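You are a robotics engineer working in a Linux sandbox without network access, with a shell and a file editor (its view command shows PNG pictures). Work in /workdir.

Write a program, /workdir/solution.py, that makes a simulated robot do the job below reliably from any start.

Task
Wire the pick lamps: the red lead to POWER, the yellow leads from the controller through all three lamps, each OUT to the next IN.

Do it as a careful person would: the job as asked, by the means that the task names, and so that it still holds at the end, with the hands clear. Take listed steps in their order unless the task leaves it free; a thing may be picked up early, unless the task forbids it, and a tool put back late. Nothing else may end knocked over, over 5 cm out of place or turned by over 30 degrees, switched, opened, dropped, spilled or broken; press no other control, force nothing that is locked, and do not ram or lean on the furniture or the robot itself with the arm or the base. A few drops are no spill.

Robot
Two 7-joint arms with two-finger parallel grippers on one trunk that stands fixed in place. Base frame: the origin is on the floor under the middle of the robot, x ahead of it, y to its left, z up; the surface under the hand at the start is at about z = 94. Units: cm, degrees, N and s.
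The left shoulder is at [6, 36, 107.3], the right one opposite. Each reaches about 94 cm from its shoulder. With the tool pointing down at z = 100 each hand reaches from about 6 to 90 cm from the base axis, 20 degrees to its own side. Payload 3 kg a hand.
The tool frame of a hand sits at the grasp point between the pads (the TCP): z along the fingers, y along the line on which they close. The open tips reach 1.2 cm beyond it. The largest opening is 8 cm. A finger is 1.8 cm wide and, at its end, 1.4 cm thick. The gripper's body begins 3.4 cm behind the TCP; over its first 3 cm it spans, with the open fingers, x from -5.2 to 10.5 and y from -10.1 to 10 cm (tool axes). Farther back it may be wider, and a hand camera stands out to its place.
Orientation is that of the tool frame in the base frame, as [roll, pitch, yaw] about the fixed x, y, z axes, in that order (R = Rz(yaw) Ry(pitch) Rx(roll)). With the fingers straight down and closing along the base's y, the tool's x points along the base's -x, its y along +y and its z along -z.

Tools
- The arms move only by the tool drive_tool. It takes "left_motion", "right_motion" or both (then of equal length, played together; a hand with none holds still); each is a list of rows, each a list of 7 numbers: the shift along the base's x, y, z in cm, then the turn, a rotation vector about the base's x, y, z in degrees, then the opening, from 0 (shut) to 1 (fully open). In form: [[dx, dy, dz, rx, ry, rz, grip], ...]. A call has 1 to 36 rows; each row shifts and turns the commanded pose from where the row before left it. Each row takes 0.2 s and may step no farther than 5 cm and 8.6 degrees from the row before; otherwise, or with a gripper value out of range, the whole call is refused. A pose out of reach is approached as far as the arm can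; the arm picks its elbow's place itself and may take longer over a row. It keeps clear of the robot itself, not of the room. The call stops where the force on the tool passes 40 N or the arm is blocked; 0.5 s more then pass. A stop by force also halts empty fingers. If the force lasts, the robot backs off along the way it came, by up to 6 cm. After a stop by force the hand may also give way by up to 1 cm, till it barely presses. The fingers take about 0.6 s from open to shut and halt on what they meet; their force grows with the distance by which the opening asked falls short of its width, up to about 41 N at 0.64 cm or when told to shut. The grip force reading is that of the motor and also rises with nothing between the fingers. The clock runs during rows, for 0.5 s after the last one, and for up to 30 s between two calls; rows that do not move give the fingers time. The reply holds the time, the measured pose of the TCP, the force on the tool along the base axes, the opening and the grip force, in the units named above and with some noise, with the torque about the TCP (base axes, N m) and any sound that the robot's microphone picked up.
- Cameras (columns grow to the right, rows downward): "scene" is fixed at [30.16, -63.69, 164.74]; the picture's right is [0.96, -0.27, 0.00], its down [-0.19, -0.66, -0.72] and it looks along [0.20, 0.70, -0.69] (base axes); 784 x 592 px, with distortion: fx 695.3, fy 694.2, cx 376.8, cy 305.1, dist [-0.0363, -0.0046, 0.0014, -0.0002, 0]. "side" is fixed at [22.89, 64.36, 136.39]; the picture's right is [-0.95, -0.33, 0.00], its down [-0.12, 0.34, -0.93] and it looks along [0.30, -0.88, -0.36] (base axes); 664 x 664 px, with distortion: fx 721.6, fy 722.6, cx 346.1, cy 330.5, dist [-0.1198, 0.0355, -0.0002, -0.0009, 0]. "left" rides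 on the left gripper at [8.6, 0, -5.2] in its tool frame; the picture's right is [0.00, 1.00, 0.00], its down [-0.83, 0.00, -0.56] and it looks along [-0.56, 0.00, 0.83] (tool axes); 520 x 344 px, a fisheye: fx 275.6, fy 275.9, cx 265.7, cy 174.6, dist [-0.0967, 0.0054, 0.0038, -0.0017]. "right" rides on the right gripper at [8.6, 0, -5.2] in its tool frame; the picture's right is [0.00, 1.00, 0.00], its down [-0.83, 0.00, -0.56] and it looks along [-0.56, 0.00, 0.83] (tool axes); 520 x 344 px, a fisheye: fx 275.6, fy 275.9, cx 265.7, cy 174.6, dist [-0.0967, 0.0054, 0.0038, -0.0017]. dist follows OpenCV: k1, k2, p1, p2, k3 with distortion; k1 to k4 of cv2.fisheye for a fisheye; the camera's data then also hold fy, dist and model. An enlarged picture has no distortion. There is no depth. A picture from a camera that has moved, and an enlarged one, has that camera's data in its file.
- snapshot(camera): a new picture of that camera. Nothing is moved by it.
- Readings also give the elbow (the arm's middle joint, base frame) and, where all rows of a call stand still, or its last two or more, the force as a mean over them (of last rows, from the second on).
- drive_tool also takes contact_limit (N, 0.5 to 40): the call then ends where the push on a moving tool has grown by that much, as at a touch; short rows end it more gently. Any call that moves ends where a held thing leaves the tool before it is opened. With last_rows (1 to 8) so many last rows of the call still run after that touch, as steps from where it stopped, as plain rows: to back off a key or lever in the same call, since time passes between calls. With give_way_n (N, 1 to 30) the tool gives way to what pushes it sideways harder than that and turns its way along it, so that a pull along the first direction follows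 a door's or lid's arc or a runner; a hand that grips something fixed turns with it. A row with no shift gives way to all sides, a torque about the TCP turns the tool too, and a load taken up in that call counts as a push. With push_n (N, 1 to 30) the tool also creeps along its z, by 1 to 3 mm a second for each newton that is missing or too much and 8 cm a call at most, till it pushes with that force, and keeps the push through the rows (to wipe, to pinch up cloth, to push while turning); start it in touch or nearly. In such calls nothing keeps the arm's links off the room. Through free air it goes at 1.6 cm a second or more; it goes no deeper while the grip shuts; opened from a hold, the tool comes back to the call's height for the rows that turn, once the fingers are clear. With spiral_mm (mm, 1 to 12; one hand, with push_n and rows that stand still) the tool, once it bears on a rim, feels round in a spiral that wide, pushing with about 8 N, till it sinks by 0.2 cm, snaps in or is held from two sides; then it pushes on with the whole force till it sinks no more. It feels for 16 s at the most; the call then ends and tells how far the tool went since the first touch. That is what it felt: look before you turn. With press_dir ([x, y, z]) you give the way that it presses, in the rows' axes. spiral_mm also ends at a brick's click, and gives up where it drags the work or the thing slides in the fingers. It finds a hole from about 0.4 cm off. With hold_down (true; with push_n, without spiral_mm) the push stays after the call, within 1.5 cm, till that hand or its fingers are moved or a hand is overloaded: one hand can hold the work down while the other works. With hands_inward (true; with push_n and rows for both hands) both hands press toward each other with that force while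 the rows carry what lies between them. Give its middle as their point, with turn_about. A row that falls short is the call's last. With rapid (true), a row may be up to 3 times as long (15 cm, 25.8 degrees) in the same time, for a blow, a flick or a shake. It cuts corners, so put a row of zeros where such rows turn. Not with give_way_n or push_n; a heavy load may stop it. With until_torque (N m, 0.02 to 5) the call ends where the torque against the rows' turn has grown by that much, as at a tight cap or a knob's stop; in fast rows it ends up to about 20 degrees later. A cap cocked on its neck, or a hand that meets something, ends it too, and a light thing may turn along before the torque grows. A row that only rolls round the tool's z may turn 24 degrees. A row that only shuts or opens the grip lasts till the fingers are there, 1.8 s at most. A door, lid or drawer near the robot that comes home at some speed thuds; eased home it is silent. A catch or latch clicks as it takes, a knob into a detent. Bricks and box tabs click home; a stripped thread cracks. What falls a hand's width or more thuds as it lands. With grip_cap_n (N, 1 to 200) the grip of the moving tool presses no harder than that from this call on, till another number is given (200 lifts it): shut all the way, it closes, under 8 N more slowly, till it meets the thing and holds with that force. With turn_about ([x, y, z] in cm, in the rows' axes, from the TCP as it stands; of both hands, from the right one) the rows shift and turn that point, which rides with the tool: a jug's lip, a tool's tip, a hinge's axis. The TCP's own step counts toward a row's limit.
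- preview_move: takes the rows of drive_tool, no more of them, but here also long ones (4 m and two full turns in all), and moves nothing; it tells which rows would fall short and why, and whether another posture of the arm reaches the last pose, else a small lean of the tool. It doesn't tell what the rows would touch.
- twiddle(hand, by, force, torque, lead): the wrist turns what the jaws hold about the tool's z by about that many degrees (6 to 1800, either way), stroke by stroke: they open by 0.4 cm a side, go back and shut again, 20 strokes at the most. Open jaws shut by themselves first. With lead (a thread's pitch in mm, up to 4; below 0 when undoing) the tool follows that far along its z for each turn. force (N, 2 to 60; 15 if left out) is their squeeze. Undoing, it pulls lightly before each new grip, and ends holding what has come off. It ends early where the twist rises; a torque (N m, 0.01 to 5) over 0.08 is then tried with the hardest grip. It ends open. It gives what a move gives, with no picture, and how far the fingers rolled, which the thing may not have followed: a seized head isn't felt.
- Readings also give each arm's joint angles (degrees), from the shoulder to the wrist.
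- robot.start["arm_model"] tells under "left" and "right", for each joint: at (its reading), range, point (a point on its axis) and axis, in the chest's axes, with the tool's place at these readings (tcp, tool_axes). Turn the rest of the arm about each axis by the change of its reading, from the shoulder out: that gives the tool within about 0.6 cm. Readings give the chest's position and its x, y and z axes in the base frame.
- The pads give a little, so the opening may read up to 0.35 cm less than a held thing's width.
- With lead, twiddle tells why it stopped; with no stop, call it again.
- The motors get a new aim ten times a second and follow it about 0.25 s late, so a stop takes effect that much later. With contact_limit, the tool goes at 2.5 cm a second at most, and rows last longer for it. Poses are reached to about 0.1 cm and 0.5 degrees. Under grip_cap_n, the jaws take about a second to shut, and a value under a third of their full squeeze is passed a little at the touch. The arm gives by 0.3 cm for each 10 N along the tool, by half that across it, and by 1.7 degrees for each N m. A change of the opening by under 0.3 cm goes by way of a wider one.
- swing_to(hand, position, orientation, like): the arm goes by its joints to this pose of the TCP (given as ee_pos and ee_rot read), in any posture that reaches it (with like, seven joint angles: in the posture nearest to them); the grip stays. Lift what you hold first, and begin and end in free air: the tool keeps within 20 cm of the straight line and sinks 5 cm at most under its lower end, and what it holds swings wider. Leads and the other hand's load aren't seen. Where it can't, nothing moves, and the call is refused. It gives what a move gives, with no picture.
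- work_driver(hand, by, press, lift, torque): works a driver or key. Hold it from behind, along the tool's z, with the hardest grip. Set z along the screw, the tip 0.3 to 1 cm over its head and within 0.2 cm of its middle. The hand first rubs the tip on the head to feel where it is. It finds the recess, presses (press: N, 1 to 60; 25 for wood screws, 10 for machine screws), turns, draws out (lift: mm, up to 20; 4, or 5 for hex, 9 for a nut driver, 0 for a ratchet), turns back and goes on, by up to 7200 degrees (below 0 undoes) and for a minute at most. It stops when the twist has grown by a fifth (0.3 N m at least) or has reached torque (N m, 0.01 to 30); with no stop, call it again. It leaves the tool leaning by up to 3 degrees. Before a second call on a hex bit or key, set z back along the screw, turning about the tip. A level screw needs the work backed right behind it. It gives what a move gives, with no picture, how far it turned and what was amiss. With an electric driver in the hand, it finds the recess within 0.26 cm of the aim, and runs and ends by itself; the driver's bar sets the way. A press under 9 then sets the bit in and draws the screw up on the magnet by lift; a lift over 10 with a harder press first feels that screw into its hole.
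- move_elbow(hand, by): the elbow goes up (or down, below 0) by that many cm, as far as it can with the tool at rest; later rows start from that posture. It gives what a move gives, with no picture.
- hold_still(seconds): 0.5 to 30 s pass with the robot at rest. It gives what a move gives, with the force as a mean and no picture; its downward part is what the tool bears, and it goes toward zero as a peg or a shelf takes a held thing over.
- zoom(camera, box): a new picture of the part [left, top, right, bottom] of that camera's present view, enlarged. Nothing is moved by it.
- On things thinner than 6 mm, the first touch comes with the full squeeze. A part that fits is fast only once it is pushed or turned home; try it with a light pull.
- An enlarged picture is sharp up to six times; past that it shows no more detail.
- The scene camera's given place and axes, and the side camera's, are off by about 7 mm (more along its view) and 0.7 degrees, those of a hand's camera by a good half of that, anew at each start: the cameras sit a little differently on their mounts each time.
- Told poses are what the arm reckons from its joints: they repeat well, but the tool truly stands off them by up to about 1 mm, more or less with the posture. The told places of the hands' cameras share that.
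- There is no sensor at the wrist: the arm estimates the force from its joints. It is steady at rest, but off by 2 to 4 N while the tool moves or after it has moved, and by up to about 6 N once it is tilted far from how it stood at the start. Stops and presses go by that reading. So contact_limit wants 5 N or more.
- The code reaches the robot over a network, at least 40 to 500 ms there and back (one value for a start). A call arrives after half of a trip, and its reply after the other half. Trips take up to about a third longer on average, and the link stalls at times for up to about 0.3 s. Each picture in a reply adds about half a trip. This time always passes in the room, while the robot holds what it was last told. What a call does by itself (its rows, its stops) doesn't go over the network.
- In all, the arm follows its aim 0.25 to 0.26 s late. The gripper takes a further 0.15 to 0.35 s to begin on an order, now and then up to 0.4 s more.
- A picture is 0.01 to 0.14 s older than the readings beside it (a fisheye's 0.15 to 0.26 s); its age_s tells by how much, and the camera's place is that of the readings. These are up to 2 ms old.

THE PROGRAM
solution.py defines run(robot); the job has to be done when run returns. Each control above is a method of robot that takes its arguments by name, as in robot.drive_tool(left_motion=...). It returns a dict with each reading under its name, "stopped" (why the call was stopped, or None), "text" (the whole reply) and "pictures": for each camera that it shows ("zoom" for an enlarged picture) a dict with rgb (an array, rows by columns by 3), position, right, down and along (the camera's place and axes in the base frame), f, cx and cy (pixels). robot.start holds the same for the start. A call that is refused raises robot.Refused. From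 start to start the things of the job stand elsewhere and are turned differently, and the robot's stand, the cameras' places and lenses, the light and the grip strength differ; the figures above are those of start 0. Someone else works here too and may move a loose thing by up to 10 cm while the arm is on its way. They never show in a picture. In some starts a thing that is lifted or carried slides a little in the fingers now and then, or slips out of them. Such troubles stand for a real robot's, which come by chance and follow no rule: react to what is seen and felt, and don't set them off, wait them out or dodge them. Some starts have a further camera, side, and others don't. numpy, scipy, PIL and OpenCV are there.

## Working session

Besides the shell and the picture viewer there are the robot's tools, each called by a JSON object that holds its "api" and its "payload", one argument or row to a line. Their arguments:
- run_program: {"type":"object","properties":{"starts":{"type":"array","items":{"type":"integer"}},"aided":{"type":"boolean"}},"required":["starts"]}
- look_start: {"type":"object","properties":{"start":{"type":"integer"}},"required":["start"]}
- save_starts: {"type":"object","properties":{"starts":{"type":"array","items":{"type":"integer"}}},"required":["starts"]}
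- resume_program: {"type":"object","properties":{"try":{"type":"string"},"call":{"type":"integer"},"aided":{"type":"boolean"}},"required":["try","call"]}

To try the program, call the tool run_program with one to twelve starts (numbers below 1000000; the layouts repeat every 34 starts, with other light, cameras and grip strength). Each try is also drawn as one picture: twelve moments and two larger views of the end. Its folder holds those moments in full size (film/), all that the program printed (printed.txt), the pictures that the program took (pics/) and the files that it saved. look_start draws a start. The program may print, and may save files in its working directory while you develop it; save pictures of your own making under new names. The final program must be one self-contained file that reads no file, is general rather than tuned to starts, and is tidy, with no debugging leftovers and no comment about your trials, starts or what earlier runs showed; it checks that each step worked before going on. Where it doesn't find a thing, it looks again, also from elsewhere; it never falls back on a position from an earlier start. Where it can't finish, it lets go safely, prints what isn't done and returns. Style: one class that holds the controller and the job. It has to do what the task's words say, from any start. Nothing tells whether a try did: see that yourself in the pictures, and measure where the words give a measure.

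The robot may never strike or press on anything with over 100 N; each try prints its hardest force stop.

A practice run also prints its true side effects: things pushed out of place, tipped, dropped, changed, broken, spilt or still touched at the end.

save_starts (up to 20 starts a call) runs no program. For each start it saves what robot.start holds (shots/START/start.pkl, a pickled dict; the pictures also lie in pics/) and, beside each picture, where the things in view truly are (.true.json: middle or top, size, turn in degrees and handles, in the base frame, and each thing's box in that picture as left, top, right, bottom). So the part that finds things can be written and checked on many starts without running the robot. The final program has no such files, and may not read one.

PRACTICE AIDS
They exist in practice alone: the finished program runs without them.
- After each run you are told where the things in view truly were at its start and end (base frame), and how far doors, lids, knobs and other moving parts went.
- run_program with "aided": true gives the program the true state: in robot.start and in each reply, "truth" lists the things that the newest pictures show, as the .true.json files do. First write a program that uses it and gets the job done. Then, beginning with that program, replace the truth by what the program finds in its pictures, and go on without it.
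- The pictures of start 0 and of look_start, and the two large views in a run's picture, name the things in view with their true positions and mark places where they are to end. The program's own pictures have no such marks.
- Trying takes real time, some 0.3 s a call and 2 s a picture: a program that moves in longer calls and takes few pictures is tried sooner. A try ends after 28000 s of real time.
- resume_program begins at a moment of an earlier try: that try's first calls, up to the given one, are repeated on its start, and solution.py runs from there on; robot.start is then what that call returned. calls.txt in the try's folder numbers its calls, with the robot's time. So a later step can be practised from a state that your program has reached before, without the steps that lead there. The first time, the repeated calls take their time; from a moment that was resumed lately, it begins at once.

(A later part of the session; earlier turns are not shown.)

```bash
cd /workdir; cat solution.py | sed -n 1,420p
```

```text
"""Wire the pick lamps: battery to POWER, then controller -> lamp 1 -> lamp 2 -> lamp 3.

Lengths are in cm, angles in degrees, forces in N, places in the base frame.
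A plug's frame has x toward its pin, y to its left and z up.
"""
import itertools
from types import SimpleNamespace

import cv2
import numpy as np
from scipy import ndimage
from scipy.optimize import least_squares
from scipy.spatial.transform import Rotation

BENCH = 94.0
UP = np.array([0.0, 0.0, 1.0])
SIDE = {"left": 1, "right": -1}

# The row of boxes, from the battery's end.
SOCKET_NAMES = ("controller POWER", "controller OUT", "lamp 1 IN", "lamp 1 OUT",
                "lamp 2 IN", "lamp 2 OUT", "lamp 3 IN")
SOCKET_STEPS = np.array([0.0, 6.4, 13.3, 19.7, 26.6, 33.0, 39.9])
SOCKET_HEIGHT = 3.6
BOX_HEIGHT = 10.5
RING_RADIUS = 1.2
HOLE_RADIUS = 0.32
LINKS = (("red", (0,)), ("yellow", (1, 2)), ("yellow", (3, 4)), ("yellow", (5, 6)))

# A plug: a body with rounded edges, a pin ahead of it and a boot behind it.
BODY = np.array([1.5, 0.8, 0.8])
ROUNDING = 0.22
PIN = 1.0
BOOT = 1.0
BOOT_RADIUS = 0.42
CORE = np.array(list(itertools.product((-1, 1), repeat=3))) * (BODY - ROUNDING)
# Between the pads, which give a little, the body shows narrower.
HELD_CORE = CORE - np.sign(CORE) * [0, 0.035, 0]
CABLE_LENGTH = 25.5
CABLE_RADIUS = 0.22
CABLE_SLOPE = 0.17
# The length of cable that a turn back takes up, and how far a pin may enter out of line.
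U_TURN = 6.0
PLAY = 3.0

# The hold: fingers leaning toward the box, so that the hand clears both box and bench.
TILT = 27.0
HOLD_BACK = 0.95
HOLD_HIGH = 1.1
TUG_TILT = 12.0
OPEN = 2.8
FINGER = 1.4
PAD = 0.9
# Solid parts of the hand as (low corner, high corner) in tool axes.
HAND_BODY = ((-2.0, -10.2, -10.5), (2.0, 10.2, -3.4))
HAND_BLOCK = ((-5.2, -1.9, -8.3), (-2.9, 1.9, -4.6))
HAND_CAMERA = ((7.7, -1.3, -8.5), (10.2, 1.3, -5.1))
LENS = np.array([8.6, 0.0, -5.2])

FULL_OPENING = 8.0
MOST_ROWS = 36
TRAVEL_HEIGHT = 120.0
HOVER = 6.5
JAWS_BOX = [195, 204, 335, 344]

# Where the hand stands to see the rings: back from the face, aside, above the bench, tilt, yaw.
RING_VIEWS = ((12, 0, 9, 0, 0), (14, -5, 9, 24, 35), (14, 5, 9, 24, -35), (7, 0, 7, 24, 0))
# Where it stands to see the leads: back from the face, aside, height.
SURVEY_PLACES = ((13, 0, 120), (10, 5, 116), (15, -5, 123), (11, -9, 117), (16, 9, 125))

# A plug that seems to stand out this far is pressed again; that far, it is plugged in anew.
HOME_GAP = 0.2
LOOSE_GAP = 0.45
# A hold that costs more than this is not tried.
BLOCKED = 10.0
# How far a hand may work on the other hand's side.
CROSS_REACH = 18.0
TRIES_PER_LINK = 18
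ROUNDS = 3


# ---------------------------------------------------------------- geometry

def turn(axis, angle):
    return Rotation.from_euler(axis, angle, degrees=True).as_matrix()


def tool_axes(tilt, yaw):
    """Fingers down, leaning forward by tilt, the whole turned about the vertical by yaw."""
    return turn("z", yaw) @ turn("y", -tilt) @ np.diag([-1.0, 1.0, -1.0])


def turn_between(axes, wanted):
    return Rotation.from_matrix(wanted @ axes.T).as_rotvec(degrees=True)


def unit(vectors):
    return vectors / (np.linalg.norm(vectors, axis=-1, keepdims=True) + 1e-12)


def wrap(angle):
    return (angle + 180.0) % 360.0 - 180.0


def heading(vector):
    return float(np.degrees(np.arctan2(vector[1], vector[0])))


def grid(xs, ys, zs):
    return np.stack(np.meshgrid(xs, ys, zs, indexing="ij"), -1)


def box_distance(points, low, high):
    """Signed distance of points from an upright box, negative inside."""
    out = np.maximum(np.asarray(low) - points, points - np.asarray(high))
    return np.linalg.norm(np.maximum(out, 0), axis=-1) + np.minimum(out.max(-1), 0)


def box_edges(low, high, count=24):
    """Points along the twelve edges of a box."""
    share = np.linspace(0, 1, count)
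    edges = [np.roll(np.column_stack([share, np.full(count, a), np.full(count, b)]), k, 1)
             for k in range(3) for a in (0, 1) for b in (0, 1)]
    return low + np.vstack(edges) * np.subtract(high, low)


HAND_EDGES = np.vstack([box_edges(*part) for part in (HAND_BODY, HAND_BLOCK, HAND_CAMERA)])


def finger_points(opening):
    """Points through both fingers, in tool axes."""
    tip = grid(np.linspace(-0.9, 0.9, 5), np.linspace(0, FINGER, 5), (1.2, 0.6, 0.0, -0.6))
    root = grid((-1.0, 0.0, 1.0), np.linspace(0, 2.6, 5), (-1.5, -2.4, -3.3))
    one = np.vstack([tip.reshape(-1, 3), root.reshape(-1, 3)]) + [0, opening / 2, 0]
    return np.vstack([one, one * [1, -1, 1]])


def plug_distance(plug, points):
    """Signed distance of points from a plug, its pin and boot included."""
    local = (points - plug.centre) @ plug.axes
    stem = np.array([BODY[0] + PIN, 0.35, 0.35])
    return np.minimum(box_distance(local, -BODY, BODY), box_distance(local, -stem, stem))


def plug_points(plug):
    """Points all through a plug, its pin and boot included."""
    body = grid(*[np.linspace(-half, half, n) for half, n in zip(BODY, (13, 5, 5))])
    stem = grid(np.linspace(-BODY[0] - BOOT, BODY[0] + PIN, 17), (-0.3, 0.3), (0.3,))
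    return plug.centre + np.vstack([body.reshape(-1, 3), stem.reshape(-1, 3)]) @ plug.axes.T


# ---------------------------------------------------------------- pictures

def make_view(picture):
    """A hand camera's picture with its grey values and how red and how yellow it is."""
    rgb = cv2.GaussianBlur(np.asarray(picture["rgb"], np.float32), (0, 0), 0.6)
    r, g, b = cv2.split(rgb)
    warm, sunny, shade = np.log((r + 15) / (g + 15)), np.log((g + 15) / (b + 15)), 1 - g / 255
    tint = {"red": warm - np.maximum(sunny, 0) + 0.15 * shade,
            "yellow": np.minimum(sunny + 0.1 * shade, 0.42 - abs(warm))}
    mask = {colour: np.clip(0.5 + (tint[colour] - 0.1) / 0.12, 0, 1) for colour in tint}
    return SimpleNamespace(
        origin=np.array(picture["position"], float),
        axes=np.array([picture["right"], picture["down"], picture["along"]], float),
        focal=np.array([picture["f"], picture.get("fy", picture["f"])]),
        centre=np.array([picture["cx"], picture["cy"]]),
        dist=picture["dist"] if picture.get("model") == "fisheye" else None,
        grey=rgb.mean(2), mask=mask, contrast={"red": r - g, "yellow": (r + g) / 2 - b})


def remounted(view, error):
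    """The view with its camera shifted and turned by a mounting error, in its own axes."""
    axes = Rotation.from_rotvec(error[3:], degrees=True).as_matrix() @ view.axes
    return SimpleNamespace(**{**vars(view), "origin": view.origin + error[:3] @ view.axes,
                              "axes": axes})


def project(view, points):
    seen = (points - view.origin) @ view.axes.T
    if view.dist is None:
        return view.centre + view.focal * seen[..., :2] / seen[..., 2:]
    radius = np.linalg.norm(seen[..., :2], axis=-1, keepdims=True) + 1e-9
    angle = np.minimum(np.arctan2(radius, seen[..., 2:]), 1.4)
    bent = angle * (1 + sum(k * angle ** (2 * n + 2) for n, k in enumerate(view.dist)))
    return view.centre + view.focal * seen[..., :2] * bent / radius


def sample(view, image, points):
    """The image's values where the points appear; NaN outside the picture."""
    pixels = project(view, points)
    return ndimage.map_coordinates(image, [pixels[..., 1], pixels[..., 0]], order=1, cval=np.nan)


def cover(view, bodies):
    """The pixels of the view that convex bodies, given by their points, would cover."""
    covered = np.zeros(view.grey.shape, np.uint8)
    for points in bodies:
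        pixels = project(view, points).round().astype(np.int32)
        cv2.fillConvexPoly(covered, cv2.convexHull(pixels), 1)
    return cv2.dilate(covered, np.ones((3, 3), np.uint8))


def without_fingers(view):
    """The view with all that the fingers hide marked as unseen."""
    position, axes, opening = view.hand
    hidden = cover(view, np.split(position + finger_points(opening) @ axes.T, 2)) > 0
    for image in (view.grey, *view.mask.values()):
        image[hidden] = np.nan
    return view


def colour_in_all(views, colour, points):
    """How surely the points have this colour in every view that shows them."""
    shown = [sample(view, view.mask[colour], points) for view in views]
    return np.nan_to_num(np.fmin.reduce(shown))


def onto_plane(view, points, place, normal):
    """The points moved along their lines of sight onto a plane."""
    sight = points - view.origin
    return view.origin + sight * (((place - view.origin) @ normal) / (sight @ normal))[..., None]


# ---------------------------------------------------------------- sockets

def make_row(x, y, z, yaw):
    """The sockets' places, and the axes that a seated plug has."""
    axes = turn("z", yaw)
    return SimpleNamespace(sockets=np.array([x, y, z]) - SOCKET_STEPS[:, None] * axes[:, 1],
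                           axes=axes, inward=axes[:, 0], left=axes[:, 1], yaw=yaw)


def search_row(views):
    """The rough place of the seven white rings, or None."""
    cell = 0.25
    xs, ys = np.arange(40, 95, cell), np.arange(-70, 70, cell)
    places = grid(xs, ys, [BENCH + SOCKET_HEIGHT])
    around = np.arange(8) * np.pi / 4
    circle = np.column_stack([0 * around, np.cos(around), np.sin(around)])
    ringness = 0
    for view in views:
        light = np.log(view.grey + 8)
        step = (sample(view, light, places + 0.65 * RING_RADIUS * circle)
                - sample(view, light, places + 1.4 * RING_RADIUS * circle))
        weakest = np.sort(np.nan_to_num(step), -1)[..., :3].mean(-1)
        ringness = ringness + ndimage.maximum_filter(np.clip(weakest, 0, 0.3), 5)
    best, row = 0.1, None
    for yaw in np.arange(-30.0, 30.5):
        shifts = np.round(SOCKET_STEPS[:, None] * turn("z", yaw)[:2, 1] / cell).astype(int)
        rings = np.stack([np.roll(ringness, tuple(shift), (0, 1)) for shift in shifts])
        score = ndimage.gaussian_filter((rings.mean(0) + rings.min(0)) / 2, 1.5)
        i, j = np.unravel_index(score.argmax(), score.shape)
        if score[i, j] > best:
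            best, row = score[i, j], make_row(xs[i], ys[j], BENCH + SOCKET_HEIGHT, yaw)
    return row


def match_socket(view, row, guess, reach, search):
    """Where on the boxes' face the middle of a socket shows, comparing out to reach."""
    cell = reach / 24
    span = np.arange(-round((reach + search) / cell), round((reach + search) / cell) + 1) * cell
    patch = sample(view, view.grey, guess + grid([0], span, span)[0] @ row.axes.T)
    if np.isnan(patch).mean() > 0.4:
        return None
    patch = np.nan_to_num(patch, nan=np.nanmedian(patch)).astype(np.float32)
    radius = np.hypot(*np.mgrid[-24:25, -24:25]) * cell
    ring = ((radius > HOLE_RADIUS) & (radius < RING_RADIUS)).astype(np.float32)
    score = cv2.matchTemplate(patch, cv2.GaussianBlur(ring, (0, 0), 1.2), cv2.TM_CCOEFF_NORMED)
    i, j = np.unravel_index(score.argmax(), score.shape)
    if score[i, j] < 0.8:
        return None
    return guess + span[i + 24] * row.left + span[j + 24] * UP


def centre_circle(view, row, middle, radius, band):
    """Centre a bright or dark disc on the boxes' face by its rim; None if it is half hidden."""
    around = np.arange(48) * np.pi / 24
    spokes = np.outer(np.cos(around), row.left) + np.outer(np.sin(around), UP)
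    radii = radius + np.linspace(-band, band, 45)
    for _ in range(2):
        grey = sample(view, view.grey, middle + spokes[:, None] * radii[:, None])
        if np.isnan(grey).any(1).sum() > 12:
            return None
        inner, outer = grey[:, :6].mean(1), grey[:, -6:].mean(1)
        contrast = abs(np.nanmedian(inner - outer))
        clean = ((abs(inner - np.nanmedian(inner)) < 0.2 * contrast)
                 & (abs(outer - np.nanmedian(outer)) < 0.2 * contrast))
        if clean.sum() < 36:
            return None
        inside = (grey[clean] - outer[clean, None]) / (inner - outer)[clean, None]
        rim = 2 * band * np.clip(inside, -0.2, 1.2).mean(1)
        terms = np.column_stack([np.cos(around), np.sin(around), np.ones(48)])[clean]
        shift = np.linalg.lstsq(terms, rim, rcond=None)[0]
        middle = middle + shift[0] * row.left + shift[1] * UP
    return middle


def ring_pixels(view, row):
    """{socket: pixel} for the rings that the view shows whole."""
    pixels = {}
    for socket, guess in enumerate(row.sockets):
        middle = match_socket(view, row, guess, 1.35 * RING_RADIUS, 1.8)
        if middle is not None:
            middle = centre_circle(view, row, middle, RING_RADIUS, 0.45)
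        if middle is not None:
            pixels[socket] = project(view, middle)
    return pixels


def jaws_column(view):
    """A point midway between the fingers, and the picture's column in which that middle shows."""
    position, axes, opening = view.hand
    ys = np.arange(-7, 7, 0.02)
    across = position + grid([0.9], ys, (0, 0.3, 0.6))[0] @ axes.T
    light = sample(view, np.log(view.grey + 20), across)
    slope = np.nan_to_num(ndimage.gaussian_filter1d(light.mean(1), 3, order=1))
    edges = [ys[np.argmax(side * slope * (abs(side * ys - opening / 2 - PAD) < 0.7))]
             for side in (1, -1)]
    return (position + axes @ [0.9, 0, 0.3],
            project(view, position + axes @ [0.9, np.mean(edges), 0.3])[0])


def adjust_row(row, sightings):
    """Fit the row and one camera's mounting error to (view, ring pixels) sightings."""
    def misses(values):
        sockets = make_row(*values[:4]).sockets
        parts = [[(values[2] - BENCH - SOCKET_HEIGHT) / 0.03], values[4:] / 0.5]
        for view, pixels in sightings:
            seen = project(remounted(view, values[4:]), sockets[list(pixels)])
            parts.append((seen - list(pixels.values())).ravel() / 0.6)
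        for view, point, column in jaws:
            parts.append((project(remounted(view, values[4:]), point)[:1] - column) / 0.6)
        return np.concatenate(parts)

    jaws = []
    fit = least_squares(misses, np.r_[row.sockets[0], row.yaw, np.zeros(6)], loss="soft_l1")
    jaws = [(view, *jaws_column(remounted(view, fit.x[4:]))) for view, _ in sightings]
    fit = least_squares(misses, fit.x, loss="soft_l1")
    return make_row(*fit.x[:4]), fit.x[4:], float(np.median(abs(fit.fun)))


# ---------------------------------------------------------------- plugs

def make_plug(colour, centre, axes):
    return SimpleNamespace(colour=colour, centre=np.array(centre, float), axes=axes,
                           support=0.0, socket=None, mate=None, cable=None)


def mate_is_seated(plug):
    return plug.mate is not None and plug.mate.socket is not None


def mate_is_loose(plug):
    return plug.mate is not None and plug.mate.socket is None


def flat_corners(view, frame, centre, axes):
    """The body's core corners and their roundings on a plane across the line of sight."""
    seen = (centre + frame.core @ axes.T - view.origin) @ frame.axes.T
    scale = frame.distance / seen[:, 2]
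    return seen[:, :2] * scale[:, None], ROUNDING * scale


def outline_points(view, plug, reach, core):
    """The edge of the plug's colour, looked for within reach of its expected outline."""
    sight = unit(plug.centre - view.origin)
    across = unit(np.cross(view.axes[1], sight))
    frame = SimpleNamespace(axes=np.array([across, np.cross(sight, across), sight]),
                            distance=np.linalg.norm(plug.centre - view.origin), core=core)
    corners, rounding = flat_corners(view, frame, plug.centre, plug.axes)
    hull = cv2.convexHull(corners.astype(np.float32), returnPoints=False)[:, 0]
    starts, normals = [], []
    for a, b in zip(hull, np.roll(hull, -1)):
        side = corners[b] - corners[a]
        normal = unit(np.array([side[1], -side[0]]))
        normal *= np.sign(normal @ (corners[a] - corners.mean(0)))
        count = int(np.ceil(np.linalg.norm(side) / 0.13))
        for share in (np.arange(count) + 0.5) / max(count, 1):
            radius = rounding[a] + share * (rounding[b] - rounding[a])
            starts.append(corners[a] + share * side + radius * normal)
            normals.append(normal)
    starts, normals = np.array(starts), np.array(normals)

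    pixel = frame.distance / view.focal[0]
    gap = max(1.6 * pixel, 0.03)
    offsets = np.arange(-reach, reach + 1e-6, gap / 5)
    flat = starts[:, None] + normals[:, None] * offsets[:, None]

    def along(image, shift):
        return sample(view, image, plug.centre + (flat + shift * normals[:, None]) @ frame.axes[:2])

    def change(image):
        return along(image, -gap / 2) - along(image, gap / 2)

    mask = view.mask[plug.colour]
    fall = change(view.contrast[plug.colour]) + 0.5 * abs(change(view.grey))
    shown = ~np.isnan(fall).any(1)
    fall = np.nan_to_num(fall * (along(mask, -1.3 * gap) > 0.5) * (along(mask, 1.3 * gap) < 0.7))
    steepest = fall.argmax(1)
    lines = np.arange(len(starts))
    found = shown & (fall[lines, steepest] > 12) & (abs(offsets[steepest]) < 0.95 * reach)
    return SimpleNamespace(view=view, frame=frame, points=flat[lines, steepest][found],
                           shown=int(shown.sum()), slack=max(0.5 * pixel, 0.02))


def outline_misses(edge, centre, axes):
    """How far outside the body's outline each edge point lies."""
    corners, rounding = flat_corners(edge.view, edge.frame, centre, axes)
    sides = (corners[:, None] - corners[None])[~np.eye(8, dtype=bool)]
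    around = np.arange(24) * np.pi / 12
    normals = np.vstack([unit(sides[:, ::-1] * [1, -1]),
                         np.column_stack([np.cos(around), np.sin(around)])])
    extent = (normals @ corners.T + rounding).max(1)
    return (edge.points @ normals.T - extent).max(1)


def fit_plug(views, guess, spread, held=False):
    """The plug's pose that best explains its outline in all the views.

    spread says how far it may lie from the guess: three shifts, then three turns, in its
    own axes; a held plug turns about its rear. The result's support is the share of its
```

```bash
cd /workdir; sed -n 420,840p solution.py
```

```text
    own axes; a held plug turns about its rear. The result's support is the share of its
    outline that was really seen.
    """
    core, pivot = (HELD_CORE, BODY * [-1, 0, 0]) if held else (CORE, np.zeros(3))

    def pose(values):
        axes = guess.axes @ Rotation.from_rotvec(values[3:], degrees=True).as_matrix()
        return guess.centre + guess.axes @ (values[:3] + pivot) - axes @ pivot, axes

    def misses(values):
        centre, axes = pose(values)
        scaled = np.concatenate([outline_misses(e, centre, axes) / e.slack for e in edges])
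        softened = np.sign(scaled) * soft * np.sqrt(np.log1p((scaled / soft) ** 2))
        sunk = np.maximum(BENCH + ROUNDING - centre[2] - CORE @ axes[2], 0)
        return np.r_[0.4 * softened, values / spread, sunk / 0.08]

    values = np.zeros(6)
    plug = make_plug(guess.colour, guess.centre, guess.axes)
    for reach in (0.3, 0.2, 0.12) if held else (0.6, 0.35, 0.25):
        edges = [outline_points(view, plug, reach, core) for view in views]
        if sum(len(edge.points) for edge in edges) < 12:
            return plug
        soft = max(1.0, (reach - 0.2) / 2 / edges[0].slack)
        values = least_squares(misses, values, x_scale=spread, max_nfev=15).x
        plug = make_plug(guess.colour, *pose(values))
    good = sum((abs(outline_misses(edge, plug.centre, plug.axes)) < 2.5 * edge.slack).sum()
               for edge in edges)
    inside = grid(np.linspace(-1.1, 1.1, 7), (-0.45, 0.45), (0.3,)) @ plug.axes.T + plug.centre
    if held or colour_in_all(views, plug.colour, inside).mean() > 0.7:
        plug.support = float(good / max(sum(edge.shown for edge in edges), 1))
    return plug


def seated_plugs(views, row):
    """The plugs that stick in sockets, with how far each stands out from the face."""
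    plugs = []
    for (socket, place), colour in itertools.product(enumerate(row.sockets), ("red", "yellow")):
        guess = make_plug(colour, place - (BODY[0] + 0.2) * row.inward, row.axes)
        if colour_in_all(views, colour, guess.centre + 0.5 * CORE @ row.axes.T).mean() < 0.6:
            continue
        plug = fit_plug(views, guess, (1.0, 0.15, 0.04, 2.0, 2.0, 3.0))
        plug.gap = float((place - plug.centre) @ row.inward - BODY[0])
        if plug.support > 0.45 and plug.gap < PIN:
            plug.socket = socket
            plugs.append(plug)
    return plugs


def is_new_plug(views, row, plug, known):
    """Whether a fit lies before the boxes and is more than a known plug, seen at a wrong depth."""
    core = plug.centre + 0.7 * CORE @ plug.axes.T
    if ((core - row.sockets[0]) @ row.inward).max() > 0:
        return False
    if any(plug_distance(other, core).min() < 0 for other in known):
        return False
    bodies = [other.centre + np.sign(CORE) * BODY @ other.axes.T for other in known]
    unexplained = [view.mask[plug.colour] * (1 - cover(view, bodies)) for view in views]
    return max(np.nan_to_num(sample(view, image, core)).mean()
               for view, image in zip(views, unexplained)) > 0.65


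def loose_plugs(views, row, colour, known):
    """The plugs of one colour that lie before the row; which end is the pin is still open."""
    cell = 0.2
    middle = np.mean([view.origin for view in views], axis=0)
    xs = np.arange(middle[0] - 18, row.sockets[:, 0].max() - BODY[1], cell)
    ys = np.arange(middle[1] - 32, middle[1] + 32, cell)
    heights, yaws = BENCH + BODY[2] + np.array([0.0, 0.7, 1.4, 2.1]), np.arange(-90, 90, 10)
    layers = colour_in_all(views, colour, grid(xs, ys, heights)).astype(np.float32)
    window = grid(*2 * [np.arange(-12, 13) * cell], [0])[:, :, 0]
    scores = []
    for yaw in yaws:
        depth = box_distance((window @ turn("z", yaw))[..., :2], -BODY[:2], BODY[:2])
        body, border = depth < -0.1, (depth > 0.25) & (depth < 0.65)
        kernel = body / body.sum() - 0.4 * border / border.sum()
        scores.append(cv2.filter2D(layers, -1, kernel.astype(np.float32)))
    scores = np.stack(scores, -1) - 0.08 * (heights - heights[0])[:, None]
    best = scores.max((2, 3))
    peaks = np.argwhere((best == ndimage.maximum_filter(best, 7)) & (best > 0.62))
    fits = []
    for i, j in sorted(peaks, key=lambda peak: -best[tuple(peak)])[:14]:
        level, way = np.unravel_index(scores[i, j].argmax(), scores.shape[2:])
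        guess = make_plug(colour, (xs[i], ys[j], heights[level]), turn("z", yaws[way]))
        if all(plug_distance(other, guess.centre) > 0 for other in known):
            fits.append(fit_plug(views, guess, (1.0, 1.0, 0.3, 4.0, 4.0, 20.0)))
    plugs = []
    for plug in sorted(fits, key=lambda fit: -fit.support):
        if plug.support > 0.45 and is_new_plug(views, row, plug, known + plugs):
            plugs.append(plug)
    return plugs


def find_boot(view, expected):
    """The middle of a held plug's rear face, by the upper rim of its dark boot; or None."""
    around = np.radians(np.arange(-10, 191, 20))
    arc = np.column_stack([0 * around, np.cos(around), np.sin(around)]) @ expected.axes.T
    rear = grid([-BODY[0]], np.arange(-0.3, 0.3, 0.02), np.arange(-1.3, 1.0, 0.02))
    places = expected.centre + rear.reshape(-1, 1, 3) @ expected.axes.T

    def colour_at(radius):
        return colour_in_all([view], expected.colour, places + radius * arc).mean(1)

    rim = np.mean([colour_at(BOOT_RADIUS + offset) - colour_at(BOOT_RADIUS - offset)
                   for offset in (0.02, 0.07, 0.14)], axis=0)
    return places[rim.argmax(), 0] if rim.max() > 0.55 else None


def fit_held_plug(view, expected):
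    """The plug between the jaws, seen from behind, wherever it has slid; None if not found."""
    rear = find_boot(view, expected)
    if rear is None:
        return None
    best, best_score = None, 0.35
    for pitch in (0, -6, 6, -13, 13, -21, 21, -30, 30):
        axes = expected.axes @ turn("y", pitch)
        guess = make_plug(expected.colour, rear + BODY[0] * axes[:, 0], axes)
        plug = fit_plug([view], guess, (0.02, 0.02, 0.02, 1.0, 20.0, 1.5), held=True)
        above = grid((-BODY[0], BODY[0]), (-0.4, 0, 0.4), [BODY[2] + 0.1]) @ plug.axes.T
        left_over = colour_in_all([view], plug.colour, plug.centre + above).mean((1, 2)).min()
        slid = np.linalg.norm(turn_between(plug.axes, expected.axes))
        score = plug.support - left_over - 0.004 * slid
        if score > best_score:
            best, best_score = plug, score
    return best


# ---------------------------------------------------------------- cables

def cable_ends(plug):
    """The ends of a plug at which its cable may be."""
    return (-1, 1) if plug.socket is None else (-1,)


def cable_end(view, plug, end):
    """Where and which way a cable would leave that end (+1 or -1), as seen on the bench."""
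    points = plug.centre + np.outer([BODY[0] + BOOT + 0.2, 4.0], end * plug.axes[:, 0])
    near, far = onto_plane(view, points, (BENCH + CABLE_RADIUS) * UP, UP)
    return near, heading(far - near)


def follow_cable(view, colour, start, way, length):
    """Smooth paths along the colour. Yields for each half centimetre the cheapest ones:
    (length so far, costs, headings, paths)."""
    stride = 0.5
    bends = np.array([0, 4, -4, 9, -9, 16, -16, 25, -25, 36, -36], float)
    width = 0.13 * view.focal[0] / (view.origin[2] - BENCH)
    ridge = np.clip(cv2.GaussianBlur(view.mask[colour], (0, 0), width) / 0.6, 0, 1)
    ridge = np.maximum(ridge, 0.4 * (view.grey > 235))
    aside = turn("z", way)[:, 1]
    shifts, swings = grid((-0.2, 0, 0.2), (-10, 0, 10), [0]).reshape(-1, 3).T[:2]
    paths = (start + shifts[:, None] * aside)[:, None]
    ways, costs = way + swings, swings ** 2 / 300 + shifts ** 2 * 5
    for step in range(1, int(length / stride) + 1):
        parent = np.repeat(np.arange(len(ways)), len(bends))
        bend = np.tile(bends, len(ways))
        ways = ways[parent] + bend
        ahead = np.column_stack([np.cos(np.radians(ways)), np.sin(np.radians(ways)), 0 * ways])
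        places = paths[parent, -1] + stride * ahead
        missing = 1 - np.nan_to_num(sample(view, ridge, places), nan=0.6)
        costs = costs[parent] + 1.5 * missing + bend ** 2 / 700
        order = np.argsort(costs)
        cells = np.round(np.column_stack([places[:, :2] / 0.25, ways / 10]))[order] @ [1e6, 1e3, 1]
        keep = order[np.sort(np.unique(cells, return_index=True)[1])][:700]
        paths = np.concatenate([paths[parent[keep]], places[keep, None]], axis=1)
        ways, costs = ways[keep], costs[keep]
        yield step * stride, costs, ways, paths


def cable_routes(view, plugs):
    """{(plug, end, other plug, its end): (cost, path)} for cables that could join two plugs."""
    ends = {(i, end): cable_end(view, plug, end)
            for i, plug in enumerate(plugs) for end in cable_ends(plug)}
    routes = {}
    for source, (start, way) in ends.items():
        trail = follow_cable(view, "yellow", start, way, 1.25 * CABLE_LENGTH)
        for length, costs, ways, paths in trail:
            if costs[0] > 20:
                break
            if length < 0.75 * CABLE_LENGTH:
                continue
            for target, (goal, goal_way) in ends.items():
                total = (costs + (np.linalg.norm(paths[:, -1] - goal, axis=1) / 0.35) ** 2
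                         + (wrap(ways - goal_way + 180) / 20) ** 2
                         + ((length - CABLE_LENGTH) / 1.5) ** 2)
                best = total.argmin()
                if target[0] != source[0] and total[best] < routes.get(source + target, (30,))[0]:
                    routes[source + target] = (float(total[best]), paths[best])
    return routes


def cable_in_space(view, path, first, last=None):
    """A cable that was traced as if on the bench, with its ends raised to their plugs."""
    lengths = np.r_[0, np.cumsum(np.linalg.norm(np.diff(path, axis=0), axis=1))]
    heights = np.maximum(first.centre[2] - CABLE_SLOPE * lengths, BENCH + CABLE_RADIUS)
    if last is not None:
        heights = np.maximum(last.centre[2] - CABLE_SLOPE * (lengths[-1] - lengths), heights)
    return onto_plane(view, path, heights[:, None] * UP, UP)


def point_pin_away(plug, cable_at):
    if cable_at > 0:
        plug.axes = plug.axes @ turn("z", 180)


def orient_alone(views, plug):
    """Turn a plug's frame so that its pin is at the end from which no cable leads."""
    trails = []
    for view, end in itertools.product(views, cable_ends(plug)):
        *_, (_, costs, _, paths) = follow_cable(view, plug.colour, *cable_end(view, plug, end), 12)
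        trails.append((costs[0], end, cable_in_space(view, paths[0], plug)))
    _, end, plug.cable = min(trails, key=lambda trail: trail[0])
    point_pin_away(plug, end)


def pair_plugs(views, plugs):
    """Give each yellow plug its mate and its cable, by the cheapest set of cables."""
    routes = {}
    for view in views:
        for key, (cost, path) in cable_routes(view, plugs).items():
            path = cable_in_space(view, path, plugs[key[0]], plugs[key[2]])
            for name, way in ((key, path), (key[2:] + key[:2], path[::-1])):
                routes.setdefault(name, []).append((cost, way))
    prices = {key: np.dot((sorted(cost for cost, _ in found) + [30])[:2], (0.75, 0.25))
              - 6 * (("yellow", (plugs[key[0]].socket, plugs[key[2]].socket)) in LINKS)
              for key, found in routes.items()}

    def cheapest(left):
        if not left:
            return 0.0, []
        cost, keys = cheapest(left[1:])
        options = [(cost + 11, keys)]
        for key, price in prices.items():
            if key[0] == left[0] and key[2] in left[1:]:
                cost, keys = cheapest([i for i in left[1:] if i != key[2]])
                options.append((cost + price, keys + [key]))
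        return min(options)

    for key in cheapest(list(range(len(plugs))))[1]:
        one, other = plugs[key[0]], plugs[key[2]]
        path = min(routes[key], key=lambda route: route[0])[1]
        one.mate, one.cable, other.mate, other.cable = other, path, one, path[::-1]
        point_pin_away(one, key[1])
        point_pin_away(other, key[3])


def find_plugs(views, row):
    """All the plugs in the views, seated or loose, with their cables."""
    plugs = seated_plugs(views, row)
    for colour in ("red", "yellow"):
        plugs += loose_plugs(views, row, colour, plugs)
    pair_plugs(views, [plug for plug in plugs if plug.colour == "yellow"])
    for plug in plugs:
        if plug.mate is None:
            orient_alone(views, plug)
    return plugs


def curl(cable):
    """How far a cable turns to the left along its way."""
    steps = np.diff(cable, axis=0)
    return wrap(np.diff(np.degrees(np.arctan2(steps[:, 1], steps[:, 0])))).sum()


# ---------------------------------------------------------------- grasps

def room_at_boxes(row, position, axes, opening):
    """How far the hand stays from the face and the top of the boxes."""
    points = position + np.vstack([HAND_EDGES, finger_points(opening)]) @ axes.T
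    before = (row.sockets[0] - points) @ row.inward
    above = points[:, 2] - BENCH - BOX_HEIGHT
    return float(np.where((before > 0) & (above > 0), np.hypot(before, above),
                          np.maximum(before, above)).min())


def room_at_bench(position, axes):
    """How far the hand's body stays above the bench."""
    return float(position[2] + (HAND_EDGES @ axes[2]).min() - BENCH)


def tightness(margin):
    """A price for passing something this closely; it blocks a hold well before they touch."""
    return 250 * max(0.3 - margin, 0) ** 2


def hand_price(row, position, axes, plugs):
    """A price for a far-turned wrist, and for the hand's body near boxes, bench or plugs."""
    hand = position + HAND_EDGES @ axes.T
    return ((max(abs(wrap(heading(axes[:, 1]) - 90)) - 45, 0) / 15) ** 2
            + tightness(room_at_boxes(row, position, axes, OPEN) - 0.15)
            + tightness(room_at_bench(position, axes) - 0.3)
            + sum(tightness(plug_distance(plug, hand).min()) for plug in plugs))


def finger_price(position, axes, opening, plugs, cables):
    """A price for the plugs and cables that the fingers would touch or enclose.

    A raised cable between the jaws is the worst: lifting it would pull its plug out.
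    """
    inside = grid((-0.9, 0.9), np.linspace(-opening / 2, opening / 2, 5), (1.2, 0.0)).reshape(-1, 3)
    jaws = position + np.vstack([finger_points(opening), inside]) @ axes.T
    swept = jaws + np.arange(4)[:, None, None] * UP
    price = sum(tightness(plug_distance(plug, swept).min() - 0.1 * (plug.socket is not None))
                for plug in plugs if np.linalg.norm(plug.centre - position) < 9)
    flat = ((cables - position) @ turn("z", heading(axes[:, 1]) - 90))[:, :2]
    half = opening / 2
    lying = box_distance(flat, (-0.5, -half - FINGER), (1.4, half + FINGER))
    raised = box_distance(flat[cables[:, 2] > BENCH + 1], (-2.2, -half - 0.5), (3.2, half + 0.5))
    return price + min(1.5 * np.maximum(0.3 - lying, 0).sum(), 6) + tightness(raised.min(initial=1))


def other_cables(plug, plugs):
    """Points along the cables of all other leads."""
    others = [other for other in plugs if other is not plug and other is not plug.mate]
    return np.vstack([np.empty((0, 3))] + [other.cable for other in others])


def plan_grasp(plug, plugs, row):
    """The hold on a plug that keeps the hand clearest of the boxes, other plugs and cables."""
    pitch = np.degrees(np.arcsin(plug.axes[2, 0]))
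    tilt = TILT + np.clip(pitch, 0, 8)
    way = heading(plug.axes[:, 0])
    along = turn("z", way)[:, 0]
    others = [other for other in plugs if other is not plug]
    cables = np.vstack([plug.cable[6:], other_cables(plug, plugs)])
    options = []
    swings, backs, highs = (0, -8, 8, -16, 16, -25, 25), (0, -0.35, 0.25), (0, 0.2)
    for swing, back, high in itertools.product(swings, backs, highs):
        axes = tool_axes(tilt, way + swing)
        middle = plug.centre - (HOLD_BACK + back) * along + (HOLD_HIGH + high) * UP
        cost = ((swing / 14) ** 2 + (back / 0.3) ** 2 + 4 * high
                + hand_price(row, middle, axes, others))
        for opening, aside in itertools.product((OPEN, 2.2, 3.4, 4.2), (0, -0.2, 0.2, -0.45, 0.45)):
            position = middle + aside * axes[:, 1]
            margin = plug_distance(plug, position + finger_points(opening) @ axes.T).min()
            total = (cost + 0.5 * abs(opening - OPEN) + (aside / 0.4) ** 2 + tightness(margin)
                     + finger_price(position, axes, opening, others, cables))
            options.append(SimpleNamespace(cost=total, position=position, axes=axes,
                                           opening=opening, tilt=tilt - pitch,
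                                           ahead=HOLD_BACK + back, below=HOLD_HIGH + high))
    return min(options, key=lambda option: option.cost)


def plan_tug(plug, plugs, row):
    """A clear hold on a cable, near its plug, and a turn that points the plug at the boxes."""
    askew = wrap(heading(plug.axes[:, 0]) - row.yaw)
    foreign = other_cables(plug, plugs)
    options = []
    for point in range(2, min(len(plug.cable) - 1, 36), 2):
        way = heading(plug.cable[point - 1] - plug.cable[point + 1])
        cables = np.vstack([plug.cable[:max(point - 8, 0)], plug.cable[point + 9:], foreign])
        for swing, opening in itertools.product((0, -20, 20, -40, 40), (2.4, 1.6)):
            yaw = (way + 90) % 180 - 90 + swing
            spin = np.clip(yaw - swing - askew, -60, 60) - yaw
            axes = tool_axes(TUG_TILT, yaw)
            position = plug.cable[point] - 1.2 * axes[:, 2]
            lowest = BENCH + 0.13 - (finger_points(opening) @ axes[2]).min()
            position[2] = max(position[2] - 0.5, lowest)
            cost = (0.2 * point + (swing / 20) ** 2 + 2.4 - opening
                    + hand_price(row, position, axes, plugs)
                    + finger_price(position, axes, opening, plugs, cables))
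            options.append(SimpleNamespace(cost=cost, position=position, axes=axes, opening=opening,
                                           point=point, spin=spin, turn=spin + swing))
    return min(options,
               key=lambda tug: (tug.cost > BLOCKED, tug.cost + ((askew + tug.turn) / 40) ** 2))


def in_loop(place, plugs):
    """Whether a place lies inside the loop of a lead that is plugged in at both ends."""
    loops = [np.vstack([plug.centre, plug.cable, plug.mate.centre])[:, :2].astype(np.float32)
             for plug in plugs if plug.socket is not None and mate_is_seated(plug)]
    return any(cv2.pointPolygonTest(loop, place[:2].tolist(), False) > 0 for loop in loops)


def plan_drag(plug, plugs, row, socket, tug):
    """The hand's pose at the end of a tug that leaves the plug in the open, near its socket.

    A plug is not pushed under another lead into its loop, where lifting it would hook that lead.
    """
    axes = turn("z", tug.spin) @ tug.axes
    turned = tug.position + turn("z", tug.turn) @ (plug.centre - tug.position)
    obstacles = np.vstack([other_cables(plug, plugs), row.sockets]
                          + [plug_points(other) for other in plugs if other is not plug])
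    seated = [other for other in plugs if other.socket is not None]
    rest = CABLE_LENGTH * (1 - tug.point / len(plug.cable))
    options = []
    for length, way in itertools.product((2.5, 4.0, 6.0, 8.0), range(0, 360, 20)):
        shift = length * turn("z", way)[:, 0]
        position = tug.position + shift + 0.8 * UP
        room = np.linalg.norm((obstacles - turned - shift)[:, :2], axis=1).min()
        ahead, aside, _ = (turned + shift - row.sockets[socket]) @ row.axes
        cost = (0.2 * length + max(5 - room, 0) ** 2 + ((ahead + 9) / 3) ** 2 + (aside / 6) ** 2
                + hand_price(row, position, axes, seated))
        if in_loop(turned + shift, plugs) and not in_loop(plug.centre, plugs):
            cost += 100
        if mate_is_seated(plug):
            now, then = np.linalg.norm([tug.position, position] - plug.mate.centre, axis=1)
            stretch, buckle = then - max(rest - U_TURN, now - 0.5), length - 0.35 * rest
            cost += 10 * (max(stretch, 0) ** 2 + max(buckle, 0) ** 2)
        options.append((cost, position))
    return min(options, key=lambda option: option[0])[1], axes


# ---------------------------------------------------------------- links

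def misplaced_plug(plugs, sockets):
    """A plug in these sockets that is not home or belongs to another lead, or else None."""
    seated = [plug for plug in plugs if plug.socket in sockets]
    for plug in seated:
        if plug.gap > LOOSE_GAP or (mate_is_seated(plug) and plug.mate.socket not in sockets):
            return plug
    if len(seated) == 2 and any(mate_is_loose(plug) for plug in seated):
        return seated[1]
    return None


def next_ends(plugs, colour, sockets):
    """The (plug, socket) pairs with which this link could go on, in the order of the wiring."""
    seated = [plug for plug in plugs if plug.socket in sockets]
    loose = [plug for plug in plugs if plug.colour == colour and plug.socket is None]
    empty = [socket for socket in sockets if socket not in [plug.socket for plug in seated]]
    if len(sockets) == 1:
```

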